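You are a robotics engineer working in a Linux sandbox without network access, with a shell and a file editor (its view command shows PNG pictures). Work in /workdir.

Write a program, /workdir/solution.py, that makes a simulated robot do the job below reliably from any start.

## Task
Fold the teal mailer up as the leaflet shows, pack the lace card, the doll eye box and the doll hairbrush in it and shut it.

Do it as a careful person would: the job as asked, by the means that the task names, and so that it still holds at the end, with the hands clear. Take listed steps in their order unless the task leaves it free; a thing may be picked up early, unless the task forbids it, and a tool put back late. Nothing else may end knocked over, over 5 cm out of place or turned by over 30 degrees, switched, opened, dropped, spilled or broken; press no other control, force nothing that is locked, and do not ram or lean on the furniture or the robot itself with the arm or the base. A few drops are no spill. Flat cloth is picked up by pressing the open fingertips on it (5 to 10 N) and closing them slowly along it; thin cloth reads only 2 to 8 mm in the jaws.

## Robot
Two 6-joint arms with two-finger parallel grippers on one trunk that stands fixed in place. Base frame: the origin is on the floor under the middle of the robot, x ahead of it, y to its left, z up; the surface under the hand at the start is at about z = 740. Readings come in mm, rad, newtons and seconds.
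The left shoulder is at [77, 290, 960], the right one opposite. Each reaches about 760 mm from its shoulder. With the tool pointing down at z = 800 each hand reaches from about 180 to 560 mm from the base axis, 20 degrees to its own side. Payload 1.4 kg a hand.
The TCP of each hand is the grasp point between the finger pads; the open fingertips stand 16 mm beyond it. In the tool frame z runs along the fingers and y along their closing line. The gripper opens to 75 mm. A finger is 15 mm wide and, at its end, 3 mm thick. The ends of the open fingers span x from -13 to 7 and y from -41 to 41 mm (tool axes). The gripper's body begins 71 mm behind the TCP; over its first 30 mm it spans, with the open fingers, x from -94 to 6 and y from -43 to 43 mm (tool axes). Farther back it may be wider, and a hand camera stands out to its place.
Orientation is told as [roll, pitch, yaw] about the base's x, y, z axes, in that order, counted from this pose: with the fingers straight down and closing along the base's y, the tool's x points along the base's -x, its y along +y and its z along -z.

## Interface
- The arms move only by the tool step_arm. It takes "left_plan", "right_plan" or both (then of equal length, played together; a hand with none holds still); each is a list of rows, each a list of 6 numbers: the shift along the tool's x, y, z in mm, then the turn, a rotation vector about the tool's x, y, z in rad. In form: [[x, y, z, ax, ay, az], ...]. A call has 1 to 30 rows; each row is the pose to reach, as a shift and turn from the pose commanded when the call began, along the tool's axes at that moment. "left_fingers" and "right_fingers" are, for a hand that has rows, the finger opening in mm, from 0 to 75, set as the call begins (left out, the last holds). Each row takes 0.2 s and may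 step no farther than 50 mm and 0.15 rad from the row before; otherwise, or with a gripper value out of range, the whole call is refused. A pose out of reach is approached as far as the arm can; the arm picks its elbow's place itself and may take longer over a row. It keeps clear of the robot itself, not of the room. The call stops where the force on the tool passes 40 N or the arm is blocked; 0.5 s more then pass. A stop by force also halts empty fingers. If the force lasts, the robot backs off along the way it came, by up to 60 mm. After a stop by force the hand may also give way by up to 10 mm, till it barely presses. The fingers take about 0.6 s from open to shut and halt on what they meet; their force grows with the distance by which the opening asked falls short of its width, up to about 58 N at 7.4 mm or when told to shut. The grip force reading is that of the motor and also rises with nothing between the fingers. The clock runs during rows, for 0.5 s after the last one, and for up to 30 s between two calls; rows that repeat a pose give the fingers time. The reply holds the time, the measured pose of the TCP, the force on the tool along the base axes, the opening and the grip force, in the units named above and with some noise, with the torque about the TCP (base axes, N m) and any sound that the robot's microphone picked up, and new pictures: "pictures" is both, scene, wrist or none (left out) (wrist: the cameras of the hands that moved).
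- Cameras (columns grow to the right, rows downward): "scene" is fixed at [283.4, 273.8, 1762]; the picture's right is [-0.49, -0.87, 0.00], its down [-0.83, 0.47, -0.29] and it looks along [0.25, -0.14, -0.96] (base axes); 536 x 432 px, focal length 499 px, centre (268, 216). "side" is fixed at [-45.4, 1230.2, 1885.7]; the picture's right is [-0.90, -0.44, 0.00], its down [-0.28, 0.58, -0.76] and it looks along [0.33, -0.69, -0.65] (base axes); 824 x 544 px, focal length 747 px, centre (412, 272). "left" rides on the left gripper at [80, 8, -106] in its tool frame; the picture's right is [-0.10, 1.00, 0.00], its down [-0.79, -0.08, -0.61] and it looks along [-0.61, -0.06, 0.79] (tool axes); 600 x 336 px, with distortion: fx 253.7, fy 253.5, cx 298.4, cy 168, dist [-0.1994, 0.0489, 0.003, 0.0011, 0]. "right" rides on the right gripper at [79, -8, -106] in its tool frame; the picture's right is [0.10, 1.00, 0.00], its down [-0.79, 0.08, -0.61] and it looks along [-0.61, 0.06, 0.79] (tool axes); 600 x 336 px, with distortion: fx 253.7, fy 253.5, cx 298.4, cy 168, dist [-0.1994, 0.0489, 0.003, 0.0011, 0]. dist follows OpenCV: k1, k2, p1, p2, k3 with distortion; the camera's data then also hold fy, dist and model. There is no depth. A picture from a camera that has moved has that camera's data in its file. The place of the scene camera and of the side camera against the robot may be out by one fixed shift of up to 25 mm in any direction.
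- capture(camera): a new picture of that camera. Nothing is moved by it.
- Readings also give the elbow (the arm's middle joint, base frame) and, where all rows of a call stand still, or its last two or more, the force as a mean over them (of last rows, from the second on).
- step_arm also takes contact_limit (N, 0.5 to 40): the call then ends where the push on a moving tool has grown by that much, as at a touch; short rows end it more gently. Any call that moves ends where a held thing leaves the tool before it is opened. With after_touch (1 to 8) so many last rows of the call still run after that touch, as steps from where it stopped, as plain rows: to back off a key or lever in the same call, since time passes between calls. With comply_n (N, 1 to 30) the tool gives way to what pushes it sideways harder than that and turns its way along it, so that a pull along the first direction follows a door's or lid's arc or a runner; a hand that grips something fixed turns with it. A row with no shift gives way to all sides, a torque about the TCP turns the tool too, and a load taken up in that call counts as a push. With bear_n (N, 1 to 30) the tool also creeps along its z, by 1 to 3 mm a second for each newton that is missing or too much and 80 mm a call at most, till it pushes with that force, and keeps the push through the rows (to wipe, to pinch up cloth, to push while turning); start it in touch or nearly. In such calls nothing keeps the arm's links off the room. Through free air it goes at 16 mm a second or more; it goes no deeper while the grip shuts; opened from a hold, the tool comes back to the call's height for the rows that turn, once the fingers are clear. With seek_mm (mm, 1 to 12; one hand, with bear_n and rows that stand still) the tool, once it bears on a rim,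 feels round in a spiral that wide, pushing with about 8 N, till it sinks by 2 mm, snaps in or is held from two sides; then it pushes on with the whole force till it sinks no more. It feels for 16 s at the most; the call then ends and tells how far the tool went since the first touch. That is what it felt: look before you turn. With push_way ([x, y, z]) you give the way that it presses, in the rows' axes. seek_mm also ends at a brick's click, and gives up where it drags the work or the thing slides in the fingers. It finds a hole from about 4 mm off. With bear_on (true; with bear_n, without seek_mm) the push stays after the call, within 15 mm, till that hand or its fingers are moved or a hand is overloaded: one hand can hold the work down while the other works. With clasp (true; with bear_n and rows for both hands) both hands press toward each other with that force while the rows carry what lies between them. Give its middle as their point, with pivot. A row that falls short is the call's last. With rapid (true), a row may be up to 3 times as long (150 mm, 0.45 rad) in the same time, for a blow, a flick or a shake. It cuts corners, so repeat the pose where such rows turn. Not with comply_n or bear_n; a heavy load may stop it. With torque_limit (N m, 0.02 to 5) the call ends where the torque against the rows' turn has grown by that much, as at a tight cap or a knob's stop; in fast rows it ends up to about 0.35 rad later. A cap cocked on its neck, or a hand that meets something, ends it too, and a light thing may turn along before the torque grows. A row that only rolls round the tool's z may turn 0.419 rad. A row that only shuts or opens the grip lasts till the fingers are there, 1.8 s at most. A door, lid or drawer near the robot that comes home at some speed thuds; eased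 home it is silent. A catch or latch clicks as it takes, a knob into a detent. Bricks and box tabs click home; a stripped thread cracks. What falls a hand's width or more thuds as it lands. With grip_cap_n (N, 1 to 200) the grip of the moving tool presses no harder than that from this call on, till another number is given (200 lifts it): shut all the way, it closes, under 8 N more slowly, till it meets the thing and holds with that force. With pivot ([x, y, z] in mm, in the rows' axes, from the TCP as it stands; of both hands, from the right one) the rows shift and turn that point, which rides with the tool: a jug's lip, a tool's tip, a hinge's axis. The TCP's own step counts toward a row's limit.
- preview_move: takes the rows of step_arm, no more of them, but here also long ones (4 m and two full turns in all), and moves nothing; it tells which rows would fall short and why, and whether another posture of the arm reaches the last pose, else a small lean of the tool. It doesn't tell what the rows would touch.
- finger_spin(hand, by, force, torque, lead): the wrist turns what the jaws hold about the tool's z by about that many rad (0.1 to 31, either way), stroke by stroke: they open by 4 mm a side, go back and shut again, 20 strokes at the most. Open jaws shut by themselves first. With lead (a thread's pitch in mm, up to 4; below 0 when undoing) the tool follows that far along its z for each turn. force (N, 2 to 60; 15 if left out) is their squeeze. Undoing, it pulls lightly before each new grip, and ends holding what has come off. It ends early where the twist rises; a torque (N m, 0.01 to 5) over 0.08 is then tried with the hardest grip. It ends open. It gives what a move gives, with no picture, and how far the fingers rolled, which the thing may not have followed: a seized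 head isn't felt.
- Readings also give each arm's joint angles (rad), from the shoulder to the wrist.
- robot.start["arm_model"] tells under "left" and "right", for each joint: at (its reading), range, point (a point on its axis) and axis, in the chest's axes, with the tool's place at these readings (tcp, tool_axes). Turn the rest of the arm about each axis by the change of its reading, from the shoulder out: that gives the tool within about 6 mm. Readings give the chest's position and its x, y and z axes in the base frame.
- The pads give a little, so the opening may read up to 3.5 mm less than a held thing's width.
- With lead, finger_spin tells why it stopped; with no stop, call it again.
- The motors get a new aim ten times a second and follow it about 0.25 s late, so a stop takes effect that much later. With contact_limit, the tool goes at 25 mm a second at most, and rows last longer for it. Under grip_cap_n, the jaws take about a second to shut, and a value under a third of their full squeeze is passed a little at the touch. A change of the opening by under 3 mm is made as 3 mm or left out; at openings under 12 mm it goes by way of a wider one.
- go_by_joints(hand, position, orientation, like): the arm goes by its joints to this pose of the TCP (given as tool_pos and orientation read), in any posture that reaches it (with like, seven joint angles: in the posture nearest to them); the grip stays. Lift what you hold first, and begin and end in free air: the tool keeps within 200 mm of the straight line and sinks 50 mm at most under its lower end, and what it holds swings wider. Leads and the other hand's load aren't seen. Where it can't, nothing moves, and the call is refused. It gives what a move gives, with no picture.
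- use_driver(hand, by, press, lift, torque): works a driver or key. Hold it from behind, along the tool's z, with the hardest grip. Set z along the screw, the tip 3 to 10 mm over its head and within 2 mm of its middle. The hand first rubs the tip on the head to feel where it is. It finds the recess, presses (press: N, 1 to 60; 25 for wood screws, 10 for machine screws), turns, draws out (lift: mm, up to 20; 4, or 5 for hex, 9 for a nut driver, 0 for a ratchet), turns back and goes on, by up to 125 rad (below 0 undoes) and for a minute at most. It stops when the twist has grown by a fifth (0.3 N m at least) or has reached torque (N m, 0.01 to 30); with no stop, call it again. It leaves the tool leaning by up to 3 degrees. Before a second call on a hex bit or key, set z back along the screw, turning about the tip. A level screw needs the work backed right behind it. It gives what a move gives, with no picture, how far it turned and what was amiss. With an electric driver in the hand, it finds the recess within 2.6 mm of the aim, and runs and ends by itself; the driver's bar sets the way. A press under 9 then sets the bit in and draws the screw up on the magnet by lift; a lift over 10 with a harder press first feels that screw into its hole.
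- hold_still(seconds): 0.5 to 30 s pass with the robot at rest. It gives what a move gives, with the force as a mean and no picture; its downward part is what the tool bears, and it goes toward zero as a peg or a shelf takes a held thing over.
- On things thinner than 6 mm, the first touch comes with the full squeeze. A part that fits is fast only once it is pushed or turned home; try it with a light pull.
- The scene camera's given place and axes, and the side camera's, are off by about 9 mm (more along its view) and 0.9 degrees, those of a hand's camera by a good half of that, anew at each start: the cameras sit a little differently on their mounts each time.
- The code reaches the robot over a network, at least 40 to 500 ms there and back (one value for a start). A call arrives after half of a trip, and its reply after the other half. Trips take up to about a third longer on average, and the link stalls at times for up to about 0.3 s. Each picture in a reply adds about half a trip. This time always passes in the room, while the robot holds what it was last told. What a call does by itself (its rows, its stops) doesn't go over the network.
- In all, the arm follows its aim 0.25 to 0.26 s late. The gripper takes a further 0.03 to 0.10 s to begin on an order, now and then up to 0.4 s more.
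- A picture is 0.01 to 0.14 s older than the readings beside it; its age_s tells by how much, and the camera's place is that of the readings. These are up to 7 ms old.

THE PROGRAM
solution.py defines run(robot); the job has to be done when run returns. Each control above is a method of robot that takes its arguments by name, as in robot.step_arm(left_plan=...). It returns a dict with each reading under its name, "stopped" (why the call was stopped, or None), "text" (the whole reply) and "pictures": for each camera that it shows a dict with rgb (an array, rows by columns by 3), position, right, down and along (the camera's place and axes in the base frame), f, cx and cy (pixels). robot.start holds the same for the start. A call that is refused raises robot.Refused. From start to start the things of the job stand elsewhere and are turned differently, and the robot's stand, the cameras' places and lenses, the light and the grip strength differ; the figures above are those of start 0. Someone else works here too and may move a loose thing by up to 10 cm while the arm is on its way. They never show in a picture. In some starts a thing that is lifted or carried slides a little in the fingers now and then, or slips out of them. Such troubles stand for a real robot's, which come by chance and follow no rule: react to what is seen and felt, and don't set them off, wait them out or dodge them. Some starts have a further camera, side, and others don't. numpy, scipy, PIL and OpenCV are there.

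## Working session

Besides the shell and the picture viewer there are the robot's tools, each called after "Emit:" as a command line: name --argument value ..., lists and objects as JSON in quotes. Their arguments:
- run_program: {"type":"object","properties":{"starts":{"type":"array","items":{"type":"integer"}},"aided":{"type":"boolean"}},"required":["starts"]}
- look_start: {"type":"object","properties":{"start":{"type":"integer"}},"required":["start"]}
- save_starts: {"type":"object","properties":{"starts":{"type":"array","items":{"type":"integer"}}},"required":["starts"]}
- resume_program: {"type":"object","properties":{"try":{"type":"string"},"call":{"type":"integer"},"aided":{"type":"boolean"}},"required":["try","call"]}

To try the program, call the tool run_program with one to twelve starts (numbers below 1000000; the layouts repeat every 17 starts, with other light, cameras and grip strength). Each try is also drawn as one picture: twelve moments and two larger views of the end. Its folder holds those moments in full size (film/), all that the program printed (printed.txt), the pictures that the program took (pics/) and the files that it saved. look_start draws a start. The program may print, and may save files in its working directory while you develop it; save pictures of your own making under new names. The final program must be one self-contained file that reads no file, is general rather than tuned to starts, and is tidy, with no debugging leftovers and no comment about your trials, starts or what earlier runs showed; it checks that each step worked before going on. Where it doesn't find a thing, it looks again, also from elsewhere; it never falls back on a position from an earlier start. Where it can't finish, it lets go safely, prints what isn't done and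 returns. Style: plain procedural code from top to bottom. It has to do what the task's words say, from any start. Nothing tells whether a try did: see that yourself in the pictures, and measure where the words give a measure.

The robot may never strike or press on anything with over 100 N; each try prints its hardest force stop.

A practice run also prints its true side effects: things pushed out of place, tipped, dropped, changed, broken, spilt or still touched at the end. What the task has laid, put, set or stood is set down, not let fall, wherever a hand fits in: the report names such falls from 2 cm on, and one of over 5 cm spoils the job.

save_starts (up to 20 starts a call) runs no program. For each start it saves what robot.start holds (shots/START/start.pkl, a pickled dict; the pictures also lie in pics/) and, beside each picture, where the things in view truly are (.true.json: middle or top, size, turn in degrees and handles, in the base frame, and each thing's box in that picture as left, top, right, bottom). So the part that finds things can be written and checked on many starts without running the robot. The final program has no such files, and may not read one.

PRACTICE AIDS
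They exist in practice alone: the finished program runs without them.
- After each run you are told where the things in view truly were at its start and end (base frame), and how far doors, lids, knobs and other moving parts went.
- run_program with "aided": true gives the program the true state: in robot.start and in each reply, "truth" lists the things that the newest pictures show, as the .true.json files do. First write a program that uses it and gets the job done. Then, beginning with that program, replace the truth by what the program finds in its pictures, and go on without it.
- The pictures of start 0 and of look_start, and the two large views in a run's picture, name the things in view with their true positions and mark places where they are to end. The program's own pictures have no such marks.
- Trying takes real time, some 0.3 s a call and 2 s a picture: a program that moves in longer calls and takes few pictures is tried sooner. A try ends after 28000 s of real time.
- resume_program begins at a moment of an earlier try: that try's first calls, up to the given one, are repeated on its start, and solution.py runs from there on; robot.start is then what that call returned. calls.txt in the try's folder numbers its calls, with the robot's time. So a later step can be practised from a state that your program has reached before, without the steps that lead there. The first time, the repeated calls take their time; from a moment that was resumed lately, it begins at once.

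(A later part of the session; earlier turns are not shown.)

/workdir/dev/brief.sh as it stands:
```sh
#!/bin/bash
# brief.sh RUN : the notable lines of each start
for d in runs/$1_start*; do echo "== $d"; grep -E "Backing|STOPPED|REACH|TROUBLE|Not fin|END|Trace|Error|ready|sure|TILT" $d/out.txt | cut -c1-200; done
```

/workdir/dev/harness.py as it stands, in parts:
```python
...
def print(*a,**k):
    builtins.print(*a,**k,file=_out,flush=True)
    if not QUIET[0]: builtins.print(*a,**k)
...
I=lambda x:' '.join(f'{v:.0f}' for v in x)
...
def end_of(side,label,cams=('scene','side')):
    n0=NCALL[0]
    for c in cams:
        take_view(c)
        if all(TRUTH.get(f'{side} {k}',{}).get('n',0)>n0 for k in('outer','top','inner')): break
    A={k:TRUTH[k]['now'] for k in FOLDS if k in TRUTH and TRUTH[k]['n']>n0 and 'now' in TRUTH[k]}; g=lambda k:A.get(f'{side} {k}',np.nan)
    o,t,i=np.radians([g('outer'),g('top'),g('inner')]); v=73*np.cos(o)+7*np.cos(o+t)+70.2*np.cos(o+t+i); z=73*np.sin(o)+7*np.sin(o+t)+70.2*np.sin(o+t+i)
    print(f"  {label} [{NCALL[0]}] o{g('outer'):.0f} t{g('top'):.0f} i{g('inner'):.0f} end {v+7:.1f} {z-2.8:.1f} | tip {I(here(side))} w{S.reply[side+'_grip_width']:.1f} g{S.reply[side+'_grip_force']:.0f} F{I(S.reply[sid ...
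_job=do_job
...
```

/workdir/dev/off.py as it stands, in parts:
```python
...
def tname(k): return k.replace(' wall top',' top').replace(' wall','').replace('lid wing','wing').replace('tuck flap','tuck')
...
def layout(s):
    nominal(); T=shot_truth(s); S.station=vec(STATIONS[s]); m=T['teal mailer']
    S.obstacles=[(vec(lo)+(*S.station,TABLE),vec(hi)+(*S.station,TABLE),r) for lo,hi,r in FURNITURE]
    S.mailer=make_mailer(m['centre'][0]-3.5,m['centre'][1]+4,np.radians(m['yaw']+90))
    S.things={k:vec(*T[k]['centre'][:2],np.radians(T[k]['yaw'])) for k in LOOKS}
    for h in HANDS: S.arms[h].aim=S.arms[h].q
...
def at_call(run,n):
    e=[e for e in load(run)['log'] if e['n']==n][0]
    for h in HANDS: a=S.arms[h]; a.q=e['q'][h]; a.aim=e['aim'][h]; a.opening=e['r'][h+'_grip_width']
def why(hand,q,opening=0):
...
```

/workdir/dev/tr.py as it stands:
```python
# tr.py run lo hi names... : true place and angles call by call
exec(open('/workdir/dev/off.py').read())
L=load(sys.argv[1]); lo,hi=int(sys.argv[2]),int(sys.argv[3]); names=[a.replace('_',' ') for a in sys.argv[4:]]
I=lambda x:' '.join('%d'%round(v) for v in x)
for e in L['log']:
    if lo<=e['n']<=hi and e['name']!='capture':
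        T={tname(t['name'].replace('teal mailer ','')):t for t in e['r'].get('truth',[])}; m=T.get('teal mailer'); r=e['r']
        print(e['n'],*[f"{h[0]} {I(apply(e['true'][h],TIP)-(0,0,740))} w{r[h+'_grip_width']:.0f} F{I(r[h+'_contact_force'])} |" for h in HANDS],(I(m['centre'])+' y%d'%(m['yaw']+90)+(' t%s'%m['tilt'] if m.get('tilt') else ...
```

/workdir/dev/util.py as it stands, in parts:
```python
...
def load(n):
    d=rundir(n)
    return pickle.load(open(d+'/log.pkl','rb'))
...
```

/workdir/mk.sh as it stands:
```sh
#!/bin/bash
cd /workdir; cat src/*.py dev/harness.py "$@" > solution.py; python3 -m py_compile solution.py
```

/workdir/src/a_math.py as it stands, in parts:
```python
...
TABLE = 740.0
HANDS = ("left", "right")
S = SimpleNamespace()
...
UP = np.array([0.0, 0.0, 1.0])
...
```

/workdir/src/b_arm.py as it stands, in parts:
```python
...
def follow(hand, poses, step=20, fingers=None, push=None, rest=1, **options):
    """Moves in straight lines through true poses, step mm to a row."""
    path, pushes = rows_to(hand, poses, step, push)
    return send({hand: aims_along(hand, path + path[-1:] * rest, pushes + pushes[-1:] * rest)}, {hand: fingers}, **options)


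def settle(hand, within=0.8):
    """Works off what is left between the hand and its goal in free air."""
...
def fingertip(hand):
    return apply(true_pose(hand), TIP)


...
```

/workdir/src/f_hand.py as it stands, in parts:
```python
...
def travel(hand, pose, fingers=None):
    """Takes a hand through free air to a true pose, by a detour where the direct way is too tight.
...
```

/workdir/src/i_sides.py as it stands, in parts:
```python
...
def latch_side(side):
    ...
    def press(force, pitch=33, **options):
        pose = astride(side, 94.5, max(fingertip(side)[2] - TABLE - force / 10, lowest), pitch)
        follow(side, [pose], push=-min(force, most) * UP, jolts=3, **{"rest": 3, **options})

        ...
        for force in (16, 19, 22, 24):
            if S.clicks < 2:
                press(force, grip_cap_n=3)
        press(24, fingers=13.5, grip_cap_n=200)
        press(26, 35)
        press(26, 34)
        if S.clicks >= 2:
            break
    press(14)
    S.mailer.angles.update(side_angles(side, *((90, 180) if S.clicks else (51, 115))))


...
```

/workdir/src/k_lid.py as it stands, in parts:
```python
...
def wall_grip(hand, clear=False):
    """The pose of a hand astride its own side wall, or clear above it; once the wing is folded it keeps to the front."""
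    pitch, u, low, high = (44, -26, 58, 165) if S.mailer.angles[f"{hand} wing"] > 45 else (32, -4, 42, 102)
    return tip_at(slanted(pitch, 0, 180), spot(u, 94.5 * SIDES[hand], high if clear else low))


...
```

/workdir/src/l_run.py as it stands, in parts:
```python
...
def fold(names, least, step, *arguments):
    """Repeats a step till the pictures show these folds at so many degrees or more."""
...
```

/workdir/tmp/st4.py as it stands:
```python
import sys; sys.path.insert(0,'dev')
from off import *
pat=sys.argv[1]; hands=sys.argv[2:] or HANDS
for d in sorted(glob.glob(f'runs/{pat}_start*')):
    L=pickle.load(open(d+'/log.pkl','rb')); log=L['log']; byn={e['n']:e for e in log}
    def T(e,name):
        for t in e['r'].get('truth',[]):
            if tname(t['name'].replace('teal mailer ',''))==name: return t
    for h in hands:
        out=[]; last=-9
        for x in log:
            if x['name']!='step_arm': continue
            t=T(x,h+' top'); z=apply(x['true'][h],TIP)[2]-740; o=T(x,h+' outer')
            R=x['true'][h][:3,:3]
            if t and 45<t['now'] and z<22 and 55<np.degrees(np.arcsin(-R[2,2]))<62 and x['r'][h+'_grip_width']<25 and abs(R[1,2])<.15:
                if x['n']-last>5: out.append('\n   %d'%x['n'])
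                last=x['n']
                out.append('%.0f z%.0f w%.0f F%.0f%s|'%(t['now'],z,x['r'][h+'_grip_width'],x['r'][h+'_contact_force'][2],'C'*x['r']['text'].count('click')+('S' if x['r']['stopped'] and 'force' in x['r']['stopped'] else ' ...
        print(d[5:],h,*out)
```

```bash
cd /workdir && python3 tmp/st4.py '105' left; dev/brief.sh 105 | cut -c1-260
```

```text
105_start120 left 
   629 52 z18 w15 F0| 53 z17 w14 F4| 55 z14 w14 F11| 64 z13 w9 F15| 68 z12 w9 F24| 74 z12 w9 F26| 79 z9 w9 F26| 80 z8 w9 F28CC| 82 z11 w13 F22| 86 z8 w13 F27| 87 z8 w13 F26| 88 z11 w13 F13| 88 z11 w13 F15| 88 z11 w13 F15| 87 z13 w13 F-2|
105_start125 left 
   648 51 z19 w15 F-0| 52 z18 w14 F4| 54 z14 w14 F9| 62 z13 w9 F16| 62 z12 w9 F24| 62 z12 w9 F25| 63 z9 w9 F26| 64 z8 w9 F28| 70 z8 w14 F28| 70 z12 w14 F23| 70 z9 w14 F27| 70 z11 w14 F21| 78 z10 w9 F22| 78 z10 w9 F24| 78 z9 w9 F27| 78 z7 w9 F28| 79 z9 w9 F22| 89 z7 w14 F26CC| 89 z10 w14 F20| 90 z8 w14 F25| 90 z11 w14 F8| 90 z10 w14 F9| 90 z10 w14 F9| 89 z13 w14 F-1|
105_start133 left 
   613 48 z18 w16 F3| 50 z15 w15 F12| 60 z14 w8 F14| 62 z13 w9 F24| 65 z11 w9 F27| 68 z8 w9 F28| 71 z8 w9 F27| 91 z8 w13 F27CC| 90 z10 w13 F24| 90 z8 w13 F27| 90 z11 w13 F10| 90 z11 w13 F10| 90 z11 w13 F11| 90 z13 w13 F-2|
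105_start134 left 
   530 51 z21 w15 F1| 52 z20 w14 F4| 53 z15 w14 F6| 60 z14 w9 F15| 60 z13 w9 F22| 61 z12 w9 F26| 61 z9 w9 F28| 61 z8 w9 F28| 70 z9 w14 F26| 70 z13 w14 F24| 70 z10 w14 F26| 70 z12 w14 F21| 70 z12 w12 F22| 70 z12 w12 F24| 70 z12 w11 F23| 70 z12 w11 F25| 70 z11 w11 F27| 70 z9 w11 F27| 70 z10 w11 F28| 70 z11 w13 F26| 70 z13 w13 F22| 70 z10 w13 F27| 70 z13 w13 F12| 69 z14 w11 F13| 69 z14 w11 F14| 70 z14 w9 F13| 75 z12 w9 F21| 80 z11 w9 F22| 80 z11 w9 F23CC| 90 z8 w13 F24| 90 z11 w13 F21| 91 z10 w13 F25| 90 z10 w13 F15| 90 z10 w13 F15| 90 z10 w13 F16| 90 z13 w13 F-2|
105_start136 left 
   544 50 z19 w15 F0| 51 z18 w15 F6| 52 z16 w15 F13| 60 z14 w9 F15| 60 z13 w9 F26| 61 z12 w9 F28| 61 z10 w9 F29| 61 z10 w9 F30| 70 z8 w14 F30| 70 z12 w14 F28| 70 z11 w14 F29| 70 z13 w14 F23| 72 z13 w9 F26| 72 z12 w9 F26| 73 z11 w9 F28| 73 z9 w9 F28| 73 z9 w9 F30| 90 z7 w14 F27CC| 90 z12 w14 F22| 91 z9 w14 F27| 91 z11 w14 F20| 91 z11 w14 F20| 90 z13 w14 F-2|
105_start137 left 
   644 51 z20 w14 F0| 52 z18 w14 F6| 53 z15 w14 F12| 60 z14 w9 F16| 60 z13 w9 F22| 61 z13 w9 F26| 62 z9 w9 F27| 63 z9 w9 F29| 70 z7 w14 F29| 70 z13 w14 F24| 70 z10 w14 F25| 70 z12 w14 F19| 77 z12 w9 F21| 77 z12 w9 F21| 77 z12 w9 F24| 78 z11 w9 F25| 79 z8 w9 F27| 89 z9 w14 F26CC| 90 z11 w14 F21| 90 z10 w14 F26| 90 z10 w14 F19| 92 z10 w14 F18| 91 z13 w14 F-2|
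105_start138 left 
   637 50 z19 w15 F6| 52 z17 w15 F4| 52 z16 w15 F11| 61 z15 w9 F15| 64 z14 w9 F21| 70 z13 w9 F25| 79 z11 w9 F25| 80 z9 w9 F27CC| 91 z9 w13 F27| 91 z11 w13 F22| 91 z9 w13 F27| 91 z11 w13 F19| 91 z11 w13 F22| 91 z11 w13 F20| 90 z14 w13 F-1|
105_start139 left 
   583 51 z21 w15 F0| 52 z19 w15 F4| 53 z15 w15 F10| 63 z14 w9 F15| 70 z13 w9 F22| 76 z12 w9 F26| 82 z9 w9 F26CC| 90 z8 w13 F27| 90 z9 w13 F26| 91 z11 w13 F18| 91 z11 w13 F19| 90 z14 w13 F-3|
105_start140 left 
   587 52 z16 w15 F2| 52 z16 w15 F8| 53 z15 w15 F16| 63 z14 w9 F14| 73 z12 w9 F24| 80 z11 w9 F26CC| 82 z8 w13 F28| 91 z11 w13 F23| 91 z9 w13 F26| 91 z10 w13 F20| 91 z10 w13 F20| 90 z13 w13 F-1|
105_start141 left 
   537 53 z17 w14 F-0| 54 z16 w14 F3| 56 z14 w14 F13| 62 z13 w9 F15| 62 z12 w9 F25| 63 z11 w9 F27| 63 z9 w9 F28| 63 z7 w9 F29| 70 z7 w14 F28| 70 z12 w14 F24| 70 z9 w14 F27| 70 z11 w14 F21| 71 z11 w9 F24| 72 z11 w9 F23| 75 z11 w9 F25| 77 z9 w9 F26| 78 z9 w9 F27| 83 z9 w13 F26CC| 84 z11 w13 F20| 85 z9 w13 F25| 86 z10 w13 F19| 86 z10 w13 F19| 86 z10 w13 F19| 86 z13 w13 F-2|
== runs/105_start120
ready 24 station 427 -205 ck 110
  sure 515 155 217
  sure 712 61 86
  REACH 839 right  an: row 3 (row 3: the arm would meet the robot's body; short by 4.0 mm and 0.0 rad)
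  at 839 ['put_aside', 'pick_up', 'pick_up', 'follow', 'send'] Backing off: the right arm was held back
  at 1059 ['bend_tuck', 'guide', 'guide'] Backing off: the right fingers are held up
END front=89 back=91 lid=91 tuck=88? LFear=90 LBear=90? Lwing=93 Louter=90 Ltop=80 Linner=100 RFear=90 RBear=90 Rwing=92 Router=90 Rtop=87 Rinner=92
== runs/105_start125
ready 24 station 418 -256 ck 110
  sure 717 84 115
END front=89 back=91 lid=91 tuck=88 LFear=90 LBear=90 Lwing=94 Louter=90 Ltop=83 Linner=96 RFear=90 RBear=90? Rwing=93 Router=90 Rtop=87 Rinner=92
== runs/105_start133
ready 24 station 421 -211 ck 110
END front=90 back=91 lid=91 tuck=88? LFear=90 LBear=90? Lwing=95 Louter=90 Ltop=84 Linner=95 RFear=90 RBear=90 Rwing=94 Router=90 Rtop=86 Rinner=94
== runs/105_start134
ready 24 station 412 -304 ck 110
END front=89 back=91 lid=91 tuck=88? LFear=90 LBear=90? Lwing=93 Louter=90 Ltop=85 Linner=95 RFear=90 RBear=90 Rwing=91 Router=90 Rtop=87 Rinner=92
== runs/105_start136
ready 24 station 532 -256 ck 110
  sure 612 104 143
  at 1013 ['bend_tuck', 'guide', 'guide'] Backing off: the right fingers are held up
END front=89 back=91 lid=91 tuck=88? LFear=90 LBear=90? Lwing=94 Louter=90 Ltop=85 Linner=95 RFear=90 RBear=90 Rwing=92 Router=90 Rtop=86 Rinner=93
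== runs/105_start137
ready 24 station 424 -205 ck 110
  REACH 824 right  an: row 4 (row 4: the arm would meet the robot's body; short by 6.0 mm and 0.0 rad)
  at 824 ['put_aside', 'pick_up', 'pick_up', 'follow', 'send'] Backing off: the right arm was held back
END front=89 back=91 lid=91 tuck=88? LFear=90 LBear=90? Lwing=94 Louter=90 Ltop=84 Linner=96 RFear=90 RBear=90 Rwing=93 Router=90 Rtop=86 Rinner=93
== runs/105_start138
ready 24 station 463 -205 ck 110
  sure 697 57 87
END front=89 back=91 lid=91 tuck=88? LFear=90 LBear=90? Lwing=96 Louter=90 Ltop=85 Linner=94 RFear=90 RBear=90 Rwing=92 Router=90 Rtop=87 Rinner=92
== runs/105_start139
ready 24 station 481 -208 ck 110
END front=90 back=91 lid=92 tuck=88? LFear=90 LBear=90? Lwing=94 Louter=90 Ltop=85 Linner=94 RFear=90 RBear=90 Rwing=92 Router=90 Rtop=87 Rinner=92
== runs/105_start140
ready 24 station 472 -409 ck 110
END front=89 back=91 lid=91 tuck=88? LFear=90 LBear=90? Lwing=94 Louter=90 Ltop=85 Linner=94 RFear=90 RBear=90 Rwing=90 Router=90 Rtop=86 Rinner=93
== runs/105_start141
ready 24 station 472 -349 ck 110
  sure 606 84 138
END front=89 back=91 lid=91 tuck=88 LFear=90 LBear=90? Lwing=93 Louter=90 Ltop=80 Linner=100 RFear=90 RBear=90 Rwing=91 Router=90 Rtop=87 Rinner=92
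```

```bash
cd /workdir && cat > tmp/st5.py <<'E'
import sys; sys.path.insert(0,'dev')
from off import *
for d in sys.argv[1:]:
    L=load(d); out=[]; last={}
    for e in L['log']:
        T={tname(t['name'].replace('teal mailer ','')):t for t in e['r'].get('truth',[])}
        for h in HANDS:
            t=T.get(h+' top')
            if t and (t['now']>76 and abs(t['now']-last.get(h,0))>0.55):
                last[h]=t['now']; out.append((h,'%d:%.1f(t%.0f w%.0f g%.0f)'%(e['n'],t['now'],e['r']['time_s'],e['r'][h+'_grip_width'],e['r'][h+'_grip_force'])))
    for h in HANDS: print(d,h,*[s for k,s in out if k==h])
E
python3 tmp/st5.py 105.120 105.141 105.139 105.137; cat src/h_walls.py | sed -n 1,200p
```

```text
105.120 left 635:79.0(t1103 w9 g6) 636:80.2(t1104 w9 g6) 637:81.9(t1106 w13 g0) 638:86.2(t1107 w13 g0) 639:87.4(t1109 w13 g1) 643:86.8(t1117 w13 g0) 677:85.5(t1160 w40 g0) 730:84.9(t1236 w9 g37) 744:83.7(t1259 w40 g0) 967:83.1(t1666 w9 g39) 1005:82.5(t1713 w9 g38) 1010:81.0(t1726 w40 g0) 1062:79.5(t1799 w29 g0)
105.120 right 735:80.5(t1244 w9 g6) 736:90.7(t1246 w13 g0) 769:90.1(t1297 w9 g40) 770:89.0(t1298 w40 g0) 950:88.0(t1640 w40 g0) 998:87.4(t1705 w23 g1)
105.141 left 552:76.7(t991 w9 g7) 553:78.5(t992 w9 g7) 554:82.7(t994 w13 g0) 555:83.5(t995 w13 g0) 556:85.0(t997 w13 g0) 558:86.2(t1000 w13 g0) 560:85.6(t1005 w13 g0) 620:84.9(t1095 w9 g40) 653:83.5(t1157 w40 g0) 862:82.9(t1564 w9 g39) 889:82.3(t1601 w9 g39) 904:81.1(t1626 w40 g0) 959:79.7(t1714 w40 g0)
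105.141 right 644:80.8(t1141 w9 g5) 645:86.8(t1142 w13 g0) 646:90.3(t1144 w13 g0) 648:91.1(t1148 w13 g1) 649:90.3(t1150 w13 g0) 677:89.2(t1196 w40 g0) 845:87.9(t1538 w40 g0) 946:87.3(t1687 w2 g57)
105.139 left 589:81.6(t1065 w9 g6) 590:90.2(t1066 w13 g0) 656:89.6(t1166 w9 g38) 672:88.2(t1194 w40 g0) 906:87.6(t1629 w9 g38) 938:86.4(t1674 w40 g0) 992:85.2(t1758 w40 g0)
105.139 right 663:79.6(t1178 w9 g6) 664:90.2(t1180 w13 g1) 666:91.3(t1182 w13 g0) 668:90.4(t1187 w13 g0) 699:89.2(t1236 w40 g0) 878:88.1(t1585 w40 g0) 928:87.5(t1655 w15 g1)
105.137 left 656:76.9(t1247 w9 g23) 659:77.8(t1252 w9 g23) 660:78.9(t1253 w9 g22) 661:88.8(t1255 w14 g0) 662:90.3(t1256 w14 g0) 665:91.8(t1263 w14 g0) 666:90.9(t1266 w14 g0) 727:90.3(t1357 w9 g40) 752:89.1(t1402 w40 g0) 953:88.3(t1787 w9 g39) 985:87.7(t1832 w9 g39) 996:86.6(t1854 w40 g0) 1052:85.3(t1946 w40 g0) 1108:83.8(t2036 w40 g0)
105.137 right 744:89.6(t1387 w13 g0) 745:90.3(t1389 w14 g0) 780:88.7(t1447 w40 g0) 936:87.4(t1758 w40 g0) 987:86.8(t1835 w29 g1) 1136:86.2(t2084 w39 g2)
# ---------------------------------------------------------------- the front and back walls

def slide_blank(goal, within):
    """Slides the mailer, with its side walls still down, till it is within so many mm of a place, or nearly so after many drags."""
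    goal = goal + S.aside
    for drags in range(8):
        miss = S.mailer.place - goal
        if max(np.hypot(*miss[:2]), 200 * abs(miss[2])) < within * max(1, drags / 2 - 0.5):
            return
        clear_way(goal)
        drag(goal)
        look()
    raise Trouble("the blank would not slide to its place")


def flat_place():
    return vec(min(379, S.station[0] - 57), 113, 0)


WALLS_PLACE = vec(389, 116, 0)
# The flaps that are creased first, so that a finger gets under them: hand, point of the edge, lean, camera and pinch_up's figures.
CREASES = {"right inner": ("right", (0, -248.2), 26, 180, 48, 70, 0), "front": ("left", (-133.8, 50), 0, 90, 42, 70, 0),
           "left inner": ("left", (0, 248.2), 0, 180, 55, 70, 0), "left wing": ("left", (205, 149.9), 35, 180, 60, 64, 2)}


def crease(name):
    hand, point, lean, camera, *figures = CREASES[name]
    slide_blank(flat_place(), 9)
    pinch_up(hand, name, point, aimed(0, lean, camera), *figures)


def lift_back_wall():
    """Slips the shut fingers under the left wing, then behind the lid, and carries the lid and the back wall up."""
    slide_blank(flat_place(), 9)
    press_down("right", aimed(30, 37, 275), spot(-20, 57, CARD), force=13)
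    R, nearer = aimed(-75, 60, 180), aimed(-70, 58, 180)
    travel("left", tip_at(nearer, spot(178, 162, 30)), 0)
    follow("left", [tip_at(nearer, spot(178, 158, 6))], step=8)
    follow("left", [tip_at(R, spot(180, 125, 5)), tip_at(R, spot(182, 98, 5))], step=6, push=way(0, -1))
    angles = (2, 4, 7, 10, 14, 18, 23, 28, 34, 40, 47, 54, 61, 68, 75, 82, 89, 96, 103)
    points = [(182, np.interp(a, (10, 60), (96, 82)), np.interp(a, (10, 60), (5, -4))) for a in angles]
    sweep("left", "back", points, lambda a: R, angles, [(0, -1, np.interp(a, (0, 20, 100), (1.5, 2.5, 1.5))) for a in angles], (2, 2, 4))
    poses = [tip_at(R, apply(panel_at("back", a), points[-1])) for a in range(96, 30, -8)]
    follow("left", poses + [raised(poses[-1], way(5, 90))], step=12)
    S.mailer.angles["back"] = 45
    lift_off("right")


def back_attitude(angle):
    return aimed(-72, np.interp(angle, (30, 45, 90, 110, 130, 150), (68, 72, 76, 76, 68, 56)), 180)


def bend_back_wall():
    """Bends the back wall far forward by the foot of the lid.

    The right hand holds the blank from beyond the lid's sweep, with its fingers wide apart so that the blank cannot turn.
    """
    def pose_at(angle, point):
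        return tip_at(back_attitude(angle), apply(panel_at("back", angle), point))

    slide_blank(flat_place(), 18)
    press_down("right", aimed(0, 0, 143), spot(-21, -206, CARD), 75, 15)
    start, point = S.mailer.angles["back"], (147, 72, -6)
    behind = pose_at(start - 17, (150, 72, -6))
    travel("left", raised(behind, way(0, 75)), 0)
    follow("left", [behind], step=8)
    angles = [angle for angle in (*range(40, 129, 8), 135, 140, 144) if angle > start - 6]
    pushes = np.interp(angles, (start, start + 30, 120, 135, 144), (0, 1.6, 2, 3, 7))
    sweep("left", "back", point, back_attitude, angles, np.outer(pushes, (-0.2, 0, 1)), (1, 2, 3))
    bear("left", *np.outer((11, 13, 15), way(-0.25, 0, -1)))
    S.arms["left"].extra = np.zeros(3)
    sweep("left", "back", point, back_attitude, (138, 128, 116, 104, 92), np.outer((3, 1.3, 1, 0.5, 0), UP), (0.5, 0.5, 0.5))
    follow("left", [pose_at(65, point), raised(pose_at(65, point), way(10, 100, 0))], step=15)
    S.mailer.angles["back"] = 80
    lift_off("right")


def front_attitude(angle):
    return slanted(np.interp(angle, (45, 90, 148), (0, 20, 36)), -np.interp(angle, (45, 90, 148), (18, 30, 40)), 270)


def raise_front_wall():
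    """Sets the shut fingers down beside the front wall's edge and carries that round the crease with their side."""
    start, out = S.mailer.angles["front"], way(-1, 0)
    angles = np.linspace(start, 88, 2 + int((88 - start) / 7))
    poses = [panel_at("front", angle) for angle in angles]
    edges = [apply(M, (-133.8, 60, 0)) for M in poses]
    firm, lift = np.interp(angles, (0, 60, 90), (5.5, 2, 1)), np.interp(angles, (20, 45, 90), (1.5, 2.8, 3.2))

    def at(edge, angle=start):
        return resting(front_attitude(angle), edge + 3.3 * out - min(edges[0][2] - TABLE, 20) * UP)

    travel("left", at(edges[0] + 11 * out + 28 * UP), 0)
    follow("left", [at(edges[0] + 10 * out + 7 * UP)], step=10)
    follow("left", [at(edges[0] + 7 * out), at(edges[0]), at(edges[0])], step=2, push=[-UP, -1.5 * UP, -firm[0] * out - 1.5 * UP])
    guide("left", list(map(at, edges[1:], angles[1:])), [M[:3, :3] for M in poses[1:]], np.c_[firm, 0 * firm, lift][1:], (0, 1, 3))
    S.arms["left"].extra = np.zeros(3)


def fold_front_wall():
    slide_blank(WALLS_PLACE, 7)
    press_down("right", aimed(70, 28, 272), spot(33, 42, CARD), force=13)
    raise_front_wall()
    point, angles = (-119, 60, -4), (95, 105, 115, 125, 132, 138, 143, 148)
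    sweep("left", "front", point, front_attitude, angles, np.outer([3, 3, 3, 3, 3.5, 5, 8, 11], UP), (1, 1, 2))
    follow("left", [tip_at(front_attitude(a), apply(panel_at("front", a), point)) for a in range(135, 64, -10)], step=10)
    follow("left", [tip_at(front_attitude(65), spot(-100, 65, 95))], step=15)
    S.mailer.angles["front"] = 80
    lift_off("right")
```

```bash
cd /workdir && cat src/k_lid.py; python3 dev/tr.py 105.141 897 906 left_top left_inner; python3 dev/tr.py 105.141 953 961 left_top left_inner
```

```text
# ---------------------------------------------------------------- the lid

LID_PLACE = vec(395, 85, np.radians(-6))


def wall_grip(hand, clear=False):
    """The pose of a hand astride its own side wall, or clear above it; once the wing is folded it keeps to the front."""
    pitch, u, low, high = (44, -26, 58, 165) if S.mailer.angles[f"{hand} wing"] > 45 else (32, -4, 42, 102)
    return tip_at(slanted(pitch, 0, 180), spot(u, 94.5 * SIDES[hand], high if clear else low))


def grip_side(hand):
    travel(hand, wall_grip(hand, clear=True), 40)
    make_sure(hand)
    follow(hand, [wall_grip(hand)], step=10)
    settle(hand)
    follow(hand, [wall_grip(hand)], fingers=0, rest=6, grip_cap_n=40)
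    if not 5 < S.reply[hand + "_grip_width"] < 13:
        raise Trouble(f"the {hand} fingers did not close on the side wall")


def hold_side(hand, goal):
    """Takes hold of the hand's own side wall, slides the mailer to a place by it and presses it down."""
    grip_side(hand)
    poses = []
    for S.mailer.place in np.linspace(S.mailer.place, goal + S.aside, 6)[1:]:
        poses.append(wall_grip(hand))
    follow(hand, poses, step=8)
    settle(hand)
    follow(hand, [wall_grip(hand)], push=-5 * UP)


def leave_side(hand):
    follow(hand, [wall_grip(hand)])
    follow(hand, [wall_grip(hand)], fingers=40, rest=2, grip_cap_n=200)
    follow(hand, [wall_grip(hand, clear=True)], step=10)


def slide_box(goal):
    if np.hypot(*(S.mailer.place - goal - S.aside)[:2]) > 12 or abs(S.mailer.place[2] - goal[2]) > 0.08:
        hand = "right" if S.mailer.place[1] < 130 and S.mailer.angles["right outer"] > 80 else "left"
        hold_side(hand, goal)
        leave_side(hand)
        look()


def hold_for_lid(hand):
    """Holds the mailer by a side wall where both hands reach its lid, and checks that with the free hand's camera."""
    hold_side(hand, LID_PLACE)
    look(hands=[other(hand)])


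def tuck_grip(angle, opening=CARD, back=0.0):
    """The pose of the right hand with its outer pad on the tuck, or so far back from there; it turns along up to 75 degrees."""
    pointing = vec(-0.707, 0.707, 0)
    R = panel_at("tuck", min(angle, 75))[:3, :3] @ attitude(pointing, vec(-1, 0, 0))
    inward = panel_at("tuck", min(angle, 75))[:3, 2]
    return tip_at(R, apply(panel_at("tuck", angle), (294, -42, 0)) + inward * opening / 2 - back * R[:, 2], vec(3.5, 0, 16))


def bend_tuck():
    """Takes the tuck by its right corner and turns it forward; then one pad alone pushes it farther."""
    hold_for_lid("left")
    start = S.mailer.angles["tuck"]
    travel("right", tuck_grip(start, back=70), 36)
    follow("right", [tuck_grip(start)], step=10)
    settle("right")
    follow("right", [tuck_grip(start)], fingers=0, rest=5)
    for angle in np.linspace(start, 75, 10)[1:]:
        guide("right", [tuck_grip(angle)], np.eye(3), way(1.2, 0), (2, 1, 1))
    for angle in np.linspace(75, 120, 8)[1:]:
        opening = 0.8 * (angle - 68)
        guide("right", [tuck_grip(angle, opening)], np.eye(3), way(1.2, 0, -3.8), (1.5, 1, 2), fingers=opening)
    follow("right", [tuck_grip(angle, opening) for angle in (105, 92, 80)] + [raised(tuck_grip(72, opening), 8 * UP)], step=8)
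    follow("right", [raised(tuck_grip(72, opening, 70), 10 * UP)], step=12)
    S.mailer.angles["tuck"] = 62
    stand_by("right")
    leave_side("left")


def wing_pose(side, angle):
    """The pose and opening of a hand with its front fingertip on a wing's back and the other behind the lid."""
    s = SIDES[side]
    point = apply(panel_at(f"{side} wing", angle), (192, 135 * s, -1.7))
    pointing = leaning(bearing(-s * np.interp(angle, (45, 130), (76, 90))), 55 if side == "left" else 82)
    R = attitude(pointing, np.cross(way(-1, 0), pointing))
    backward = R[:, 1] * np.sign(R[:, 1] @ way(1, 0))
    opening = np.clip((spot(62, 0, 0) - point) @ way(1, 0) + np.interp(angle, (0, 60, 90, 130, 165), (110, 50, 25, 8, 0)), 0, 75)
    return tip_at(R, point + backward * (opening / 2 + 1.7)), opening


def fold_wing(side):
    hold_for_lid(other(side))
    name, start = f"{side} wing", S.mailer.angles[f"{side} wing"]
    travel(side, raised(wing_pose(side, start - 25)[0], way(5, 40 * SIDES[side], 10)), 75)
    follow(side, [wing_pose(side, start - 20)[0], wing_pose(side, start - 6)[0]], step=8)
    for angle in np.r_[np.arange(start, 121, 10), 128, 136, 143, 150, 156, 161, 165]:
        pose, opening = wing_pose(side, angle)
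        push = np.interp(angle, (0, 100, 140), (1.3, 2, 0))
        guide(side, [pose], panel_at(name, angle)[:3, :3], (0, 0, push), (1, 1, 2), fingers=opening)
    for angle in (150, 130, 110, 90, 70):
        pose, opening = wing_pose(side, angle)
        follow(side, [pose], step=10, fingers=opening, rest=0)
    follow(side, [raised(pose, way(0, 45 * SIDES[side], 10))], step=12)
    S.mailer.angles[name] = 88
    stand_by(side)
    leave_side(other(side))


def corner_pose(lid, tuck, gap=0.0, lever=36):
    """The right hand's pose and opening with one fingertip on the lid's back and the other on the tuck, or so far off it."""
    poses, back = panel_poses(refolded({"lid": lid, "tuck": tuck})), vec(219, -40, 0)
    across = apply(inverse(poses["lid"]) @ poses["tuck"], (253 + lever, -40, 0)) - back
    tilt, opening = turn([0, np.arctan2(across[0], across[2]), 0]), min(np.linalg.norm(across) + gap, 75)
    R = tilt @ attitude(vec(-np.interp(lid, (0, 60), (0.27, 0.53)), 1, 0), vec(0, -1, 0))
    return poses["lid"] @ tip_at(R, back + tilt @ vec(5.5, 0, opening / 2)), opening


def lead_corner(lid, tuck, down, forward, gap=0.0, lever=36):
    """One step of the right hand, pushing down along the lid and forward on it with so many N."""
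    pose, opening = corner_pose(lid, tuck, gap, lever)
    guide("right", [pose], panel_at("lid", lid)[:3, :3], (-down, 0, forward), (1.5, 1.5, 3), fingers=opening)


def tuck_in():
    """Pinches the tuck against the lid and swings both down till the tuck is behind the front wall.

    The finger behind the lid leans on it first, and the hand turns about that, so that the lid cannot give way to the other finger.
    Meanwhile the left hand bears on a side wall's top.
    """
    if S.mailer.angles["lid"] < 8:
        slide_box(LID_PLACE)
    lid, tuck = S.mailer.angles["lid"], S.mailer.angles["tuck"]
    press_down("left", aimed(-90, 30, 180), spot(-15, 93.5, WALL + 4))
    first, opening = corner_pose(lid - 9, tuck, 14)
    travel("right", raised(first, way(0, -25, 30)), opening)
    follow("right", [first, corner_pose(lid - 2, tuck, 14)[0]], step=8)
    leaning_lid, pinched_lid = min(lid + 9, 51), min(lid + 22, 51)
    lead_corner((lid + leaning_lid) / 2, tuck, 0, 0.8, 14)
    lead_corner(leaning_lid, tuck, 0, 1.6, 7)
    for lid, tuck, down in np.linspace((leaning_lid, tuck, 1), (pinched_lid, 114, 3), 9):
        lead_corner(lid, tuck, down, 1.8)
    for lid in np.linspace(pinched_lid, 67, 7)[1:]:
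        lead_corner(lid, 114, 3, 2.2)
    for lid, tuck, lever, down in ((70, 106, 32, 2), (73, 90, 27, 0.5), (77, 68, 22, 0), (81, 38, 18, 0)):
        lead_corner(lid, tuck, down, 3, lever=lever)
    last = corner_pose(62, 38, lever=18)[0]
    follow("right", [last, raised(last, way(0, -25, 30))], step=8)
    S.mailer.angles.update(lid=74, tuck=100)
    lift_off("left")


def press_lid():
    def pose_at(lid, height=0):
        return resting(slanted(8, -24, 90), apply(panel_at("lid", lid), (236, 10, 0)) + height * UP)

    start = S.mailer.angles["lid"]
    travel("left", pose_at(start, 30), 0)
    make_sure("left")
    follow("left", [pose_at(start, 6)], step=8)
    guide("left", [pose_at(lid) for lid in np.linspace(start, 90, 5)], np.eye(3), -2 * UP, (1, 1, 3))
    bear("left", -7 * UP)
    S.mailer.angles.update(lid=90, tuck=88)
    lift_off("left", 50)


def shut_lid():
    """Tucks the lid in unless it is so already, and presses it home once the pictures show that."""
    def tucked():
        return S.mailer.angles["lid"] > 60 and S.mailer.angles["tuck"] > 85

    if not tucked():
        tuck_in()
        look(["lid"])
    if tucked():
        press_lid()


897 l 376 184 56 w9 F-2 2 6 | r 436 10 130 w64 F2 2 -2 | 398 84 741 y-6 left top=82 left inner=98 
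898 l 376 184 56 w9 F-2 2 7 | r 440 -9 134 w75 F4 2 -3 | 398 84 741 y-6 left top=82 left inner=98 
899 l 376 184 56 w9 F-2 2 5 | r 441 -28 131 w75 F2 1 -1 | 398 83 741 y-6 left top=82 left inner=98 
900 l 376 184 56 w9 F-2 1 6 | r 438 -73 142 w75 F3 2 -3 | 398 83 741 y-6 left top=82 left inner=98 
901 l 376 184 56 w9 F-2 3 6 | r 499 24 398 w75 F-4 -2 -6 | 398 83 741 y-6 left top=82 left inner=98 
902 l 376 184 56 w9 F-3 2 6 | r 356 -73 225 w0 F1 2 1 | 398 83 741 y-6 left top=82 left inner=98 
903 l 377 185 56 w9 F1 -1 1 | r 356 -73 225 w0 F0 1 2 | 398 84 742 y-6 left top=82 left inner=98 
904 l 380 185 57 w40 F-3 1 0 | r 356 -74 225 w0 F0 2 2 | 399 84 741 y-6 left top=81 left inner=98 
905 l 380 185 165 w40 F0 0 -2 | r 355 -74 225 w0 F1 1 2 | 399 84 741 y-6 left top=81 left inner=98 
906 l 365 238 192 w40 F-2 -1 -1 | r 355 -74 225 w0 F0 1 1 | 399 84 741 y-6 left top=81 left inner=98 
953 l 372 183 54 w9 F3 -2 0 | r 407 44 158 w42 F-3 -3 7 | 394 82 741 y-6 left top=81 left inner=100 
954 l 372 183 54 w9 F2 0 1 | r 402 46 196 w42 F-1 0 -3 | 394 82 741 y-6 left top=81 left inner=100 
955 l 372 183 54 w9 F2 -1 1 | r 351 2 216 w42 F2 2 -1 | 394 82 741 y-6 left top=81 left inner=100 
956 l 372 183 54 w9 F2 -1 1 | r 407 -8 500 w0 F-5 -2 -6 | 394 82 741 y-6 left top=81 left inner=100 
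957 l 371 183 54 w9 F2 -2 0 | r 352 -72 227 w0 F0 1 2 | 394 82 741 y-6 left top=81 left inner=100 
958 l 372 183 55 w9 F-1 1 -1 | r 352 -72 227 w0 F0 0 2 | 394 82 742 y-6 left top=81 left inner=100 
959 l 377 183 57 w40 F-2 0 1 | r 352 -72 227 w0 F0 0 0 | 395 82 741 y-7 left top=80 left inner=100 
960 l 377 183 166 w40 F1 0 -3 | r 352 -72 227 w0 F0 1 1 | 395 82 741 y-7 left top=80 left inner=100 
961 l 362 232 192 w40 F-4 0 -2 | r 352 -72 227 w0 F0 0 2 | 395 82 741 y-7 left top=80 left inner=100 
```

```bash
cd /workdir && python3 - <<'E'
import sys; sys.path.insert(0,'dev'); from ed import *
sub('i_sides','''            break
    press(14)
''','''            break
    for lowest in range(lowest - 2, 3, -2):
        if S.reply[side + "_contact_force"][2] < 31:
            press(26)
    press(14)
''')
E
grep -n "ck " runs/105_start141/out.txt | cut -c1-150 | tail -22; grep -n "ck " runs/105_start120/out.txt | cut -c1-150 | tail -26
```

```text
12:fold t650 (395 116 -1) off -6 4 0 s98 front=76/74 raise_~14 fold_f~5 ck 364
13:fold t707 (395 116 -1) off -6 4 0 s96 front=69/68 RFear=91/88 fold_e~7 ck 392
14:fold t763 (395 117 -1) off -6 5 0 s96 back=64/64 RBear=85/83 fold_e~4 ck 421
15:fold t817 (395 116 -1) off -6 4 0 s96 LFear=89/90 fold_e~9 ck 448
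16:fold t872 (395 116 -1) off -5 4 0 s95 LBear=86/85 fold_e~6 ck 476
17:fold_side t879 (395 116 -1) off -5 4 0 s97 LFear=88/90 LBear=84/85 RFear=87/88 RBear=84/83 ck 483
19:fold t1020 (398 119 -2) off -4 4 0 s95 front=90/89 back=88/88 LBear=83/90 Louter=90/90 Ltop=91/86 Linner=90/94 raise_~4 pull_w~4 latch_~7 releas~26
20:fold_side t1029 (397 119 -2) off -5 4 0 s94 LBear=83/90 Ltop=91/86 RFear=87/88 RBear=84/83 ck 580
23:fold t1170 (402 119 -2) off -5 4 0 s95 Ltop=91/84 Linner=90/96 RBear=84/90 Router=90/90 Rtop=96/90 Rinner=90/89 raise_~7 latch_~7 ck 663
24:slide_box t1207 (384 71 0) off -4 3 0 s95 Ltop=91/84 Linner=90/96 RBear=84/90 Rtop=97/89 ck 686
26:pack t1266 (386 74 -1) off -2 4 0 s96 Ltop=91/84 Linner=90/96 RBear=84/90 Rtop=97/89 ck 717
28:pack t1319 (384 73 -1) off -4 3 0 s98 Ltop=92/84 Linner=90/96 Rtop=97/89 ck 739
31:pack t1397 (382 70 1) off -4 4 0 s99 Ltop=92/84 RBear=84/90 Rtop=98/89 ck 772
33:pack t1454 (387 72 1) off -4 4 0 s98 Ltop=92/84 Linner=90/96 Rtop=98/89 ck 797
34:hold_for_ t1481 (394 84 -5) off -4 4 1 s93 Linner=90/96 RBear=84/90 Rtop=98/89 ck -
35:fold t1548 (395 83 -5) off -3 4 1 s94 Lwing=93/93 Ltop=92/83 Rtop=99/88 fold_w~7 ck 854
36:hold_for_ t1575 (397 88 -5) off -2 4 -0 s97 LBear=84/90 Ltop=92/83 Linner=90/98 Rtop=99/88 ck -
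37:fold t1637 (395 88 -6) off -4 4 0 s95 LBear=85/90 Ltop=92/81 Linner=90/98 Rwing=92/92 Rtop=99/87 Rinner=87/92 fold_w~5 ck 913
38:hold_for_ t1663 (393 85 -6) off -2 4 1 s96 LBear=84/90 Ltop=92/81 Linner=90/99 ck -
39:fold t1724 (392 85 -6) off -3 3 1 s98 tuck=65/65 Ltop=92/80 Linner=90/100 RFear=84/90 Rtop=100/87 Rinner=87/92 bend_t~14 ck 968
40:shut_lid t1788 (388 85 -7) off -4 4 1 s99 lid=84/85 tuck=94/94 Ltop=92/80 Linner=90/100 RFear=84/90 Rtop=100/87 Rinner=86/92 lead_c~8 ck 1006
41:fold t1809 (388 85 -7) off -5 4 1 s99 lid=85 Ltop=92/80 Linner=90/100 Rtop=100/87 Rinner=86/92 press_~5 ck 1023
20:fold t701 (374 114 -0) off 1 -0 -0 s98 LBear=-1/-6 RBear=-1/-6 Rinner=14/15 ck 399
21:slide_bla t742 (395 116 -1) off 1 0 0 s99 LBear=-1/-6 ck 419
22:fold t800 (398 117 -1) off 1 1 -0 s97 front=78/76 RFear=-0/-5 raise_~9 fold_f~4 ck 456
23:fold t854 (398 116 -1) off 1 -1 -0 s98 RFear=84/86 fold_e~8 ck 484
24:fold t907 (398 116 -2) off 1 -1 -1 s98 back=65/66 RBear=84/85 fold_e~5 ck 513
26:fold t956 (398 116 -2) off 1 -1 -1 s97 LFear=87/87 fold_e~10 ck 540
27:fold t1008 (398 117 -1) off 1 -0 -0 s97 LBear=86/87 fold_e~4 ck 568
28:fold_side t1014 (398 117 -1) off 1 -0 -0 s97 LFear=86/87 LBear=86/87 RFear=84/86 RBear=83/85 ck 575
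30:fold t1131 (403 121 -2) off 1 -0 -0 s97 front=90/88 back=88/89 Lwing=21/20 Louter=91/90 Ltop=91/87 Linner=90/93 raise_~5 pull_w~9 latch_~7 releas~2
31:fold_side t1139 (403 121 -2) off 1 -0 -0 s97 RFear=86/86 RBear=83/85 ck 663
32:slide_box t1170 (390 115 0) off 0 -1 0 s96 Ltop=91/86 ck 686
35:fold t1274 (398 114 -0) off 0 0 -0 s95 Ltop=91/84 Linner=90/96 RBear=84/90 Router=90/90 Rtop=91/90 Rinner=90/89 raise_~6 latch_~6 ck 756
36:slide_box t1308 (386 73 -0) off 0 -1 -0 s93 Ltop=91/84 ck 779
38:pack t1360 (387 74 -0) off 1 -0 -0 s94 Ltop=91/84 Linner=90/96 RBear=84/90 ck 806
41:pack t1412 (386 77 -1) off 1 1 -0 s94 Ltop=91/84 Linner=90/96 RBear=84/90 ck 831
45:pack t1446 (385 76 -1) off -0 0 -0 s94 Ltop=91/84 RBear=84/90 ck 850
48:pack t1502 (384 74 1) off 1 -0 -0 s95 Ltop=91/84 Linner=90/96 ck 877
50:pack t1566 (383 73 1) off 0 -1 -0 s95 Ltop=91/84 Linner=90/96 Rtop=94/89 ck 907
51:hold_for_ t1587 (396 84 -6) off 2 -2 -0 s97 Linner=90/96 Rtop=94/89 ck -
52:fold t1651 (395 85 -6) off 0 0 -0 s95 Lwing=93/94 Ltop=91/83 Linner=90/96 Rtop=95/88 fold_w~5 ck 959
53:hold_for_ t1676 (393 87 -6) off 0 2 0 s93 Ltop=91/83 Linner=90/98 Rtop=95/88 ck -
54:fold t1736 (392 88 -6) off 1 -0 0 s97 Ltop=91/81 Linner=90/98 Rwing=94/92 Rtop=95/87 fold_w~6 ck 1019
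55:hold_for_ t1760 (393 87 -6) off 1 1 -0 s94 Ltop=91/81 Linner=90/100 Rtop=96/87 ck -
57:fold t1818 (393 86 -6) off 1 -1 0 s96 tuck=77/76 Ltop=91/80 Linner=90/100 Rtop=96/87 bend_t~29 ck 1072
58:shut_lid t1876 (391 86 -7) off 1 -1 0 s97 lid=80/79 tuck=99/99 Ltop=91/80 Linner=90/100 Rtop=96/87 lead_c~11 ck 1109
59:fold t1896 (391 87 -7) off 1 -0 0 s98 lid=85 Ltop=91/80 Linner=90/100 Rtop=97/87 press_~5 ck 1126
```

```bash
cd /workdir && cat > dev/x.py <<'E'
RESUME=('105_start141',483); QUIET[0]=False
def top(l): print('  ',l,NCALL[0],'top %.2f'%TRUTH['left top']['now'],'inner %.2f'%TRUTH['left inner']['now'],'w',S.reply['left_grip_width'],'g',S.reply['left_grip_force'],'F',I(S.reply['left_contact_force']),'z %.1f'%(fingertip('left')[2]-TABLE))
def main():
    fold(["left outer"], 80, fold_side, "left"); top('latched')
    hand='left'
    for cap,mode in ((40,'A'),(15,'A'),(40,'C'),(15,'C'),(25,'C'),(40,'D'),(40,'A')):
        travel(hand, wall_grip(hand, clear=True), 40)
        follow(hand, [wall_grip(hand)], step=10); settle(hand); top(f'{cap}{mode} open')
        follow(hand, [wall_grip(hand)], fingers=0, rest=6, grip_cap_n=cap); top('grip')
        follow(hand, [wall_grip(hand)], push=-5 * UP); top('push')
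        if mode=='A': follow(hand, [wall_grip(hand)]); top('unpush')
        if mode=='D': follow(hand, [wall_grip(hand)], push=-5*UP, rest=4, grip_cap_n=5); top('ease')
        follow(hand, [wall_grip(hand)], fingers=40, rest=2, grip_cap_n=200, push=None if mode=='A' else -3*UP); top('release')
        follow(hand, [wall_grip(hand, clear=True)], step=10); top('up')
E
./mk.sh dev/x.py
```

```text
(no output)
```

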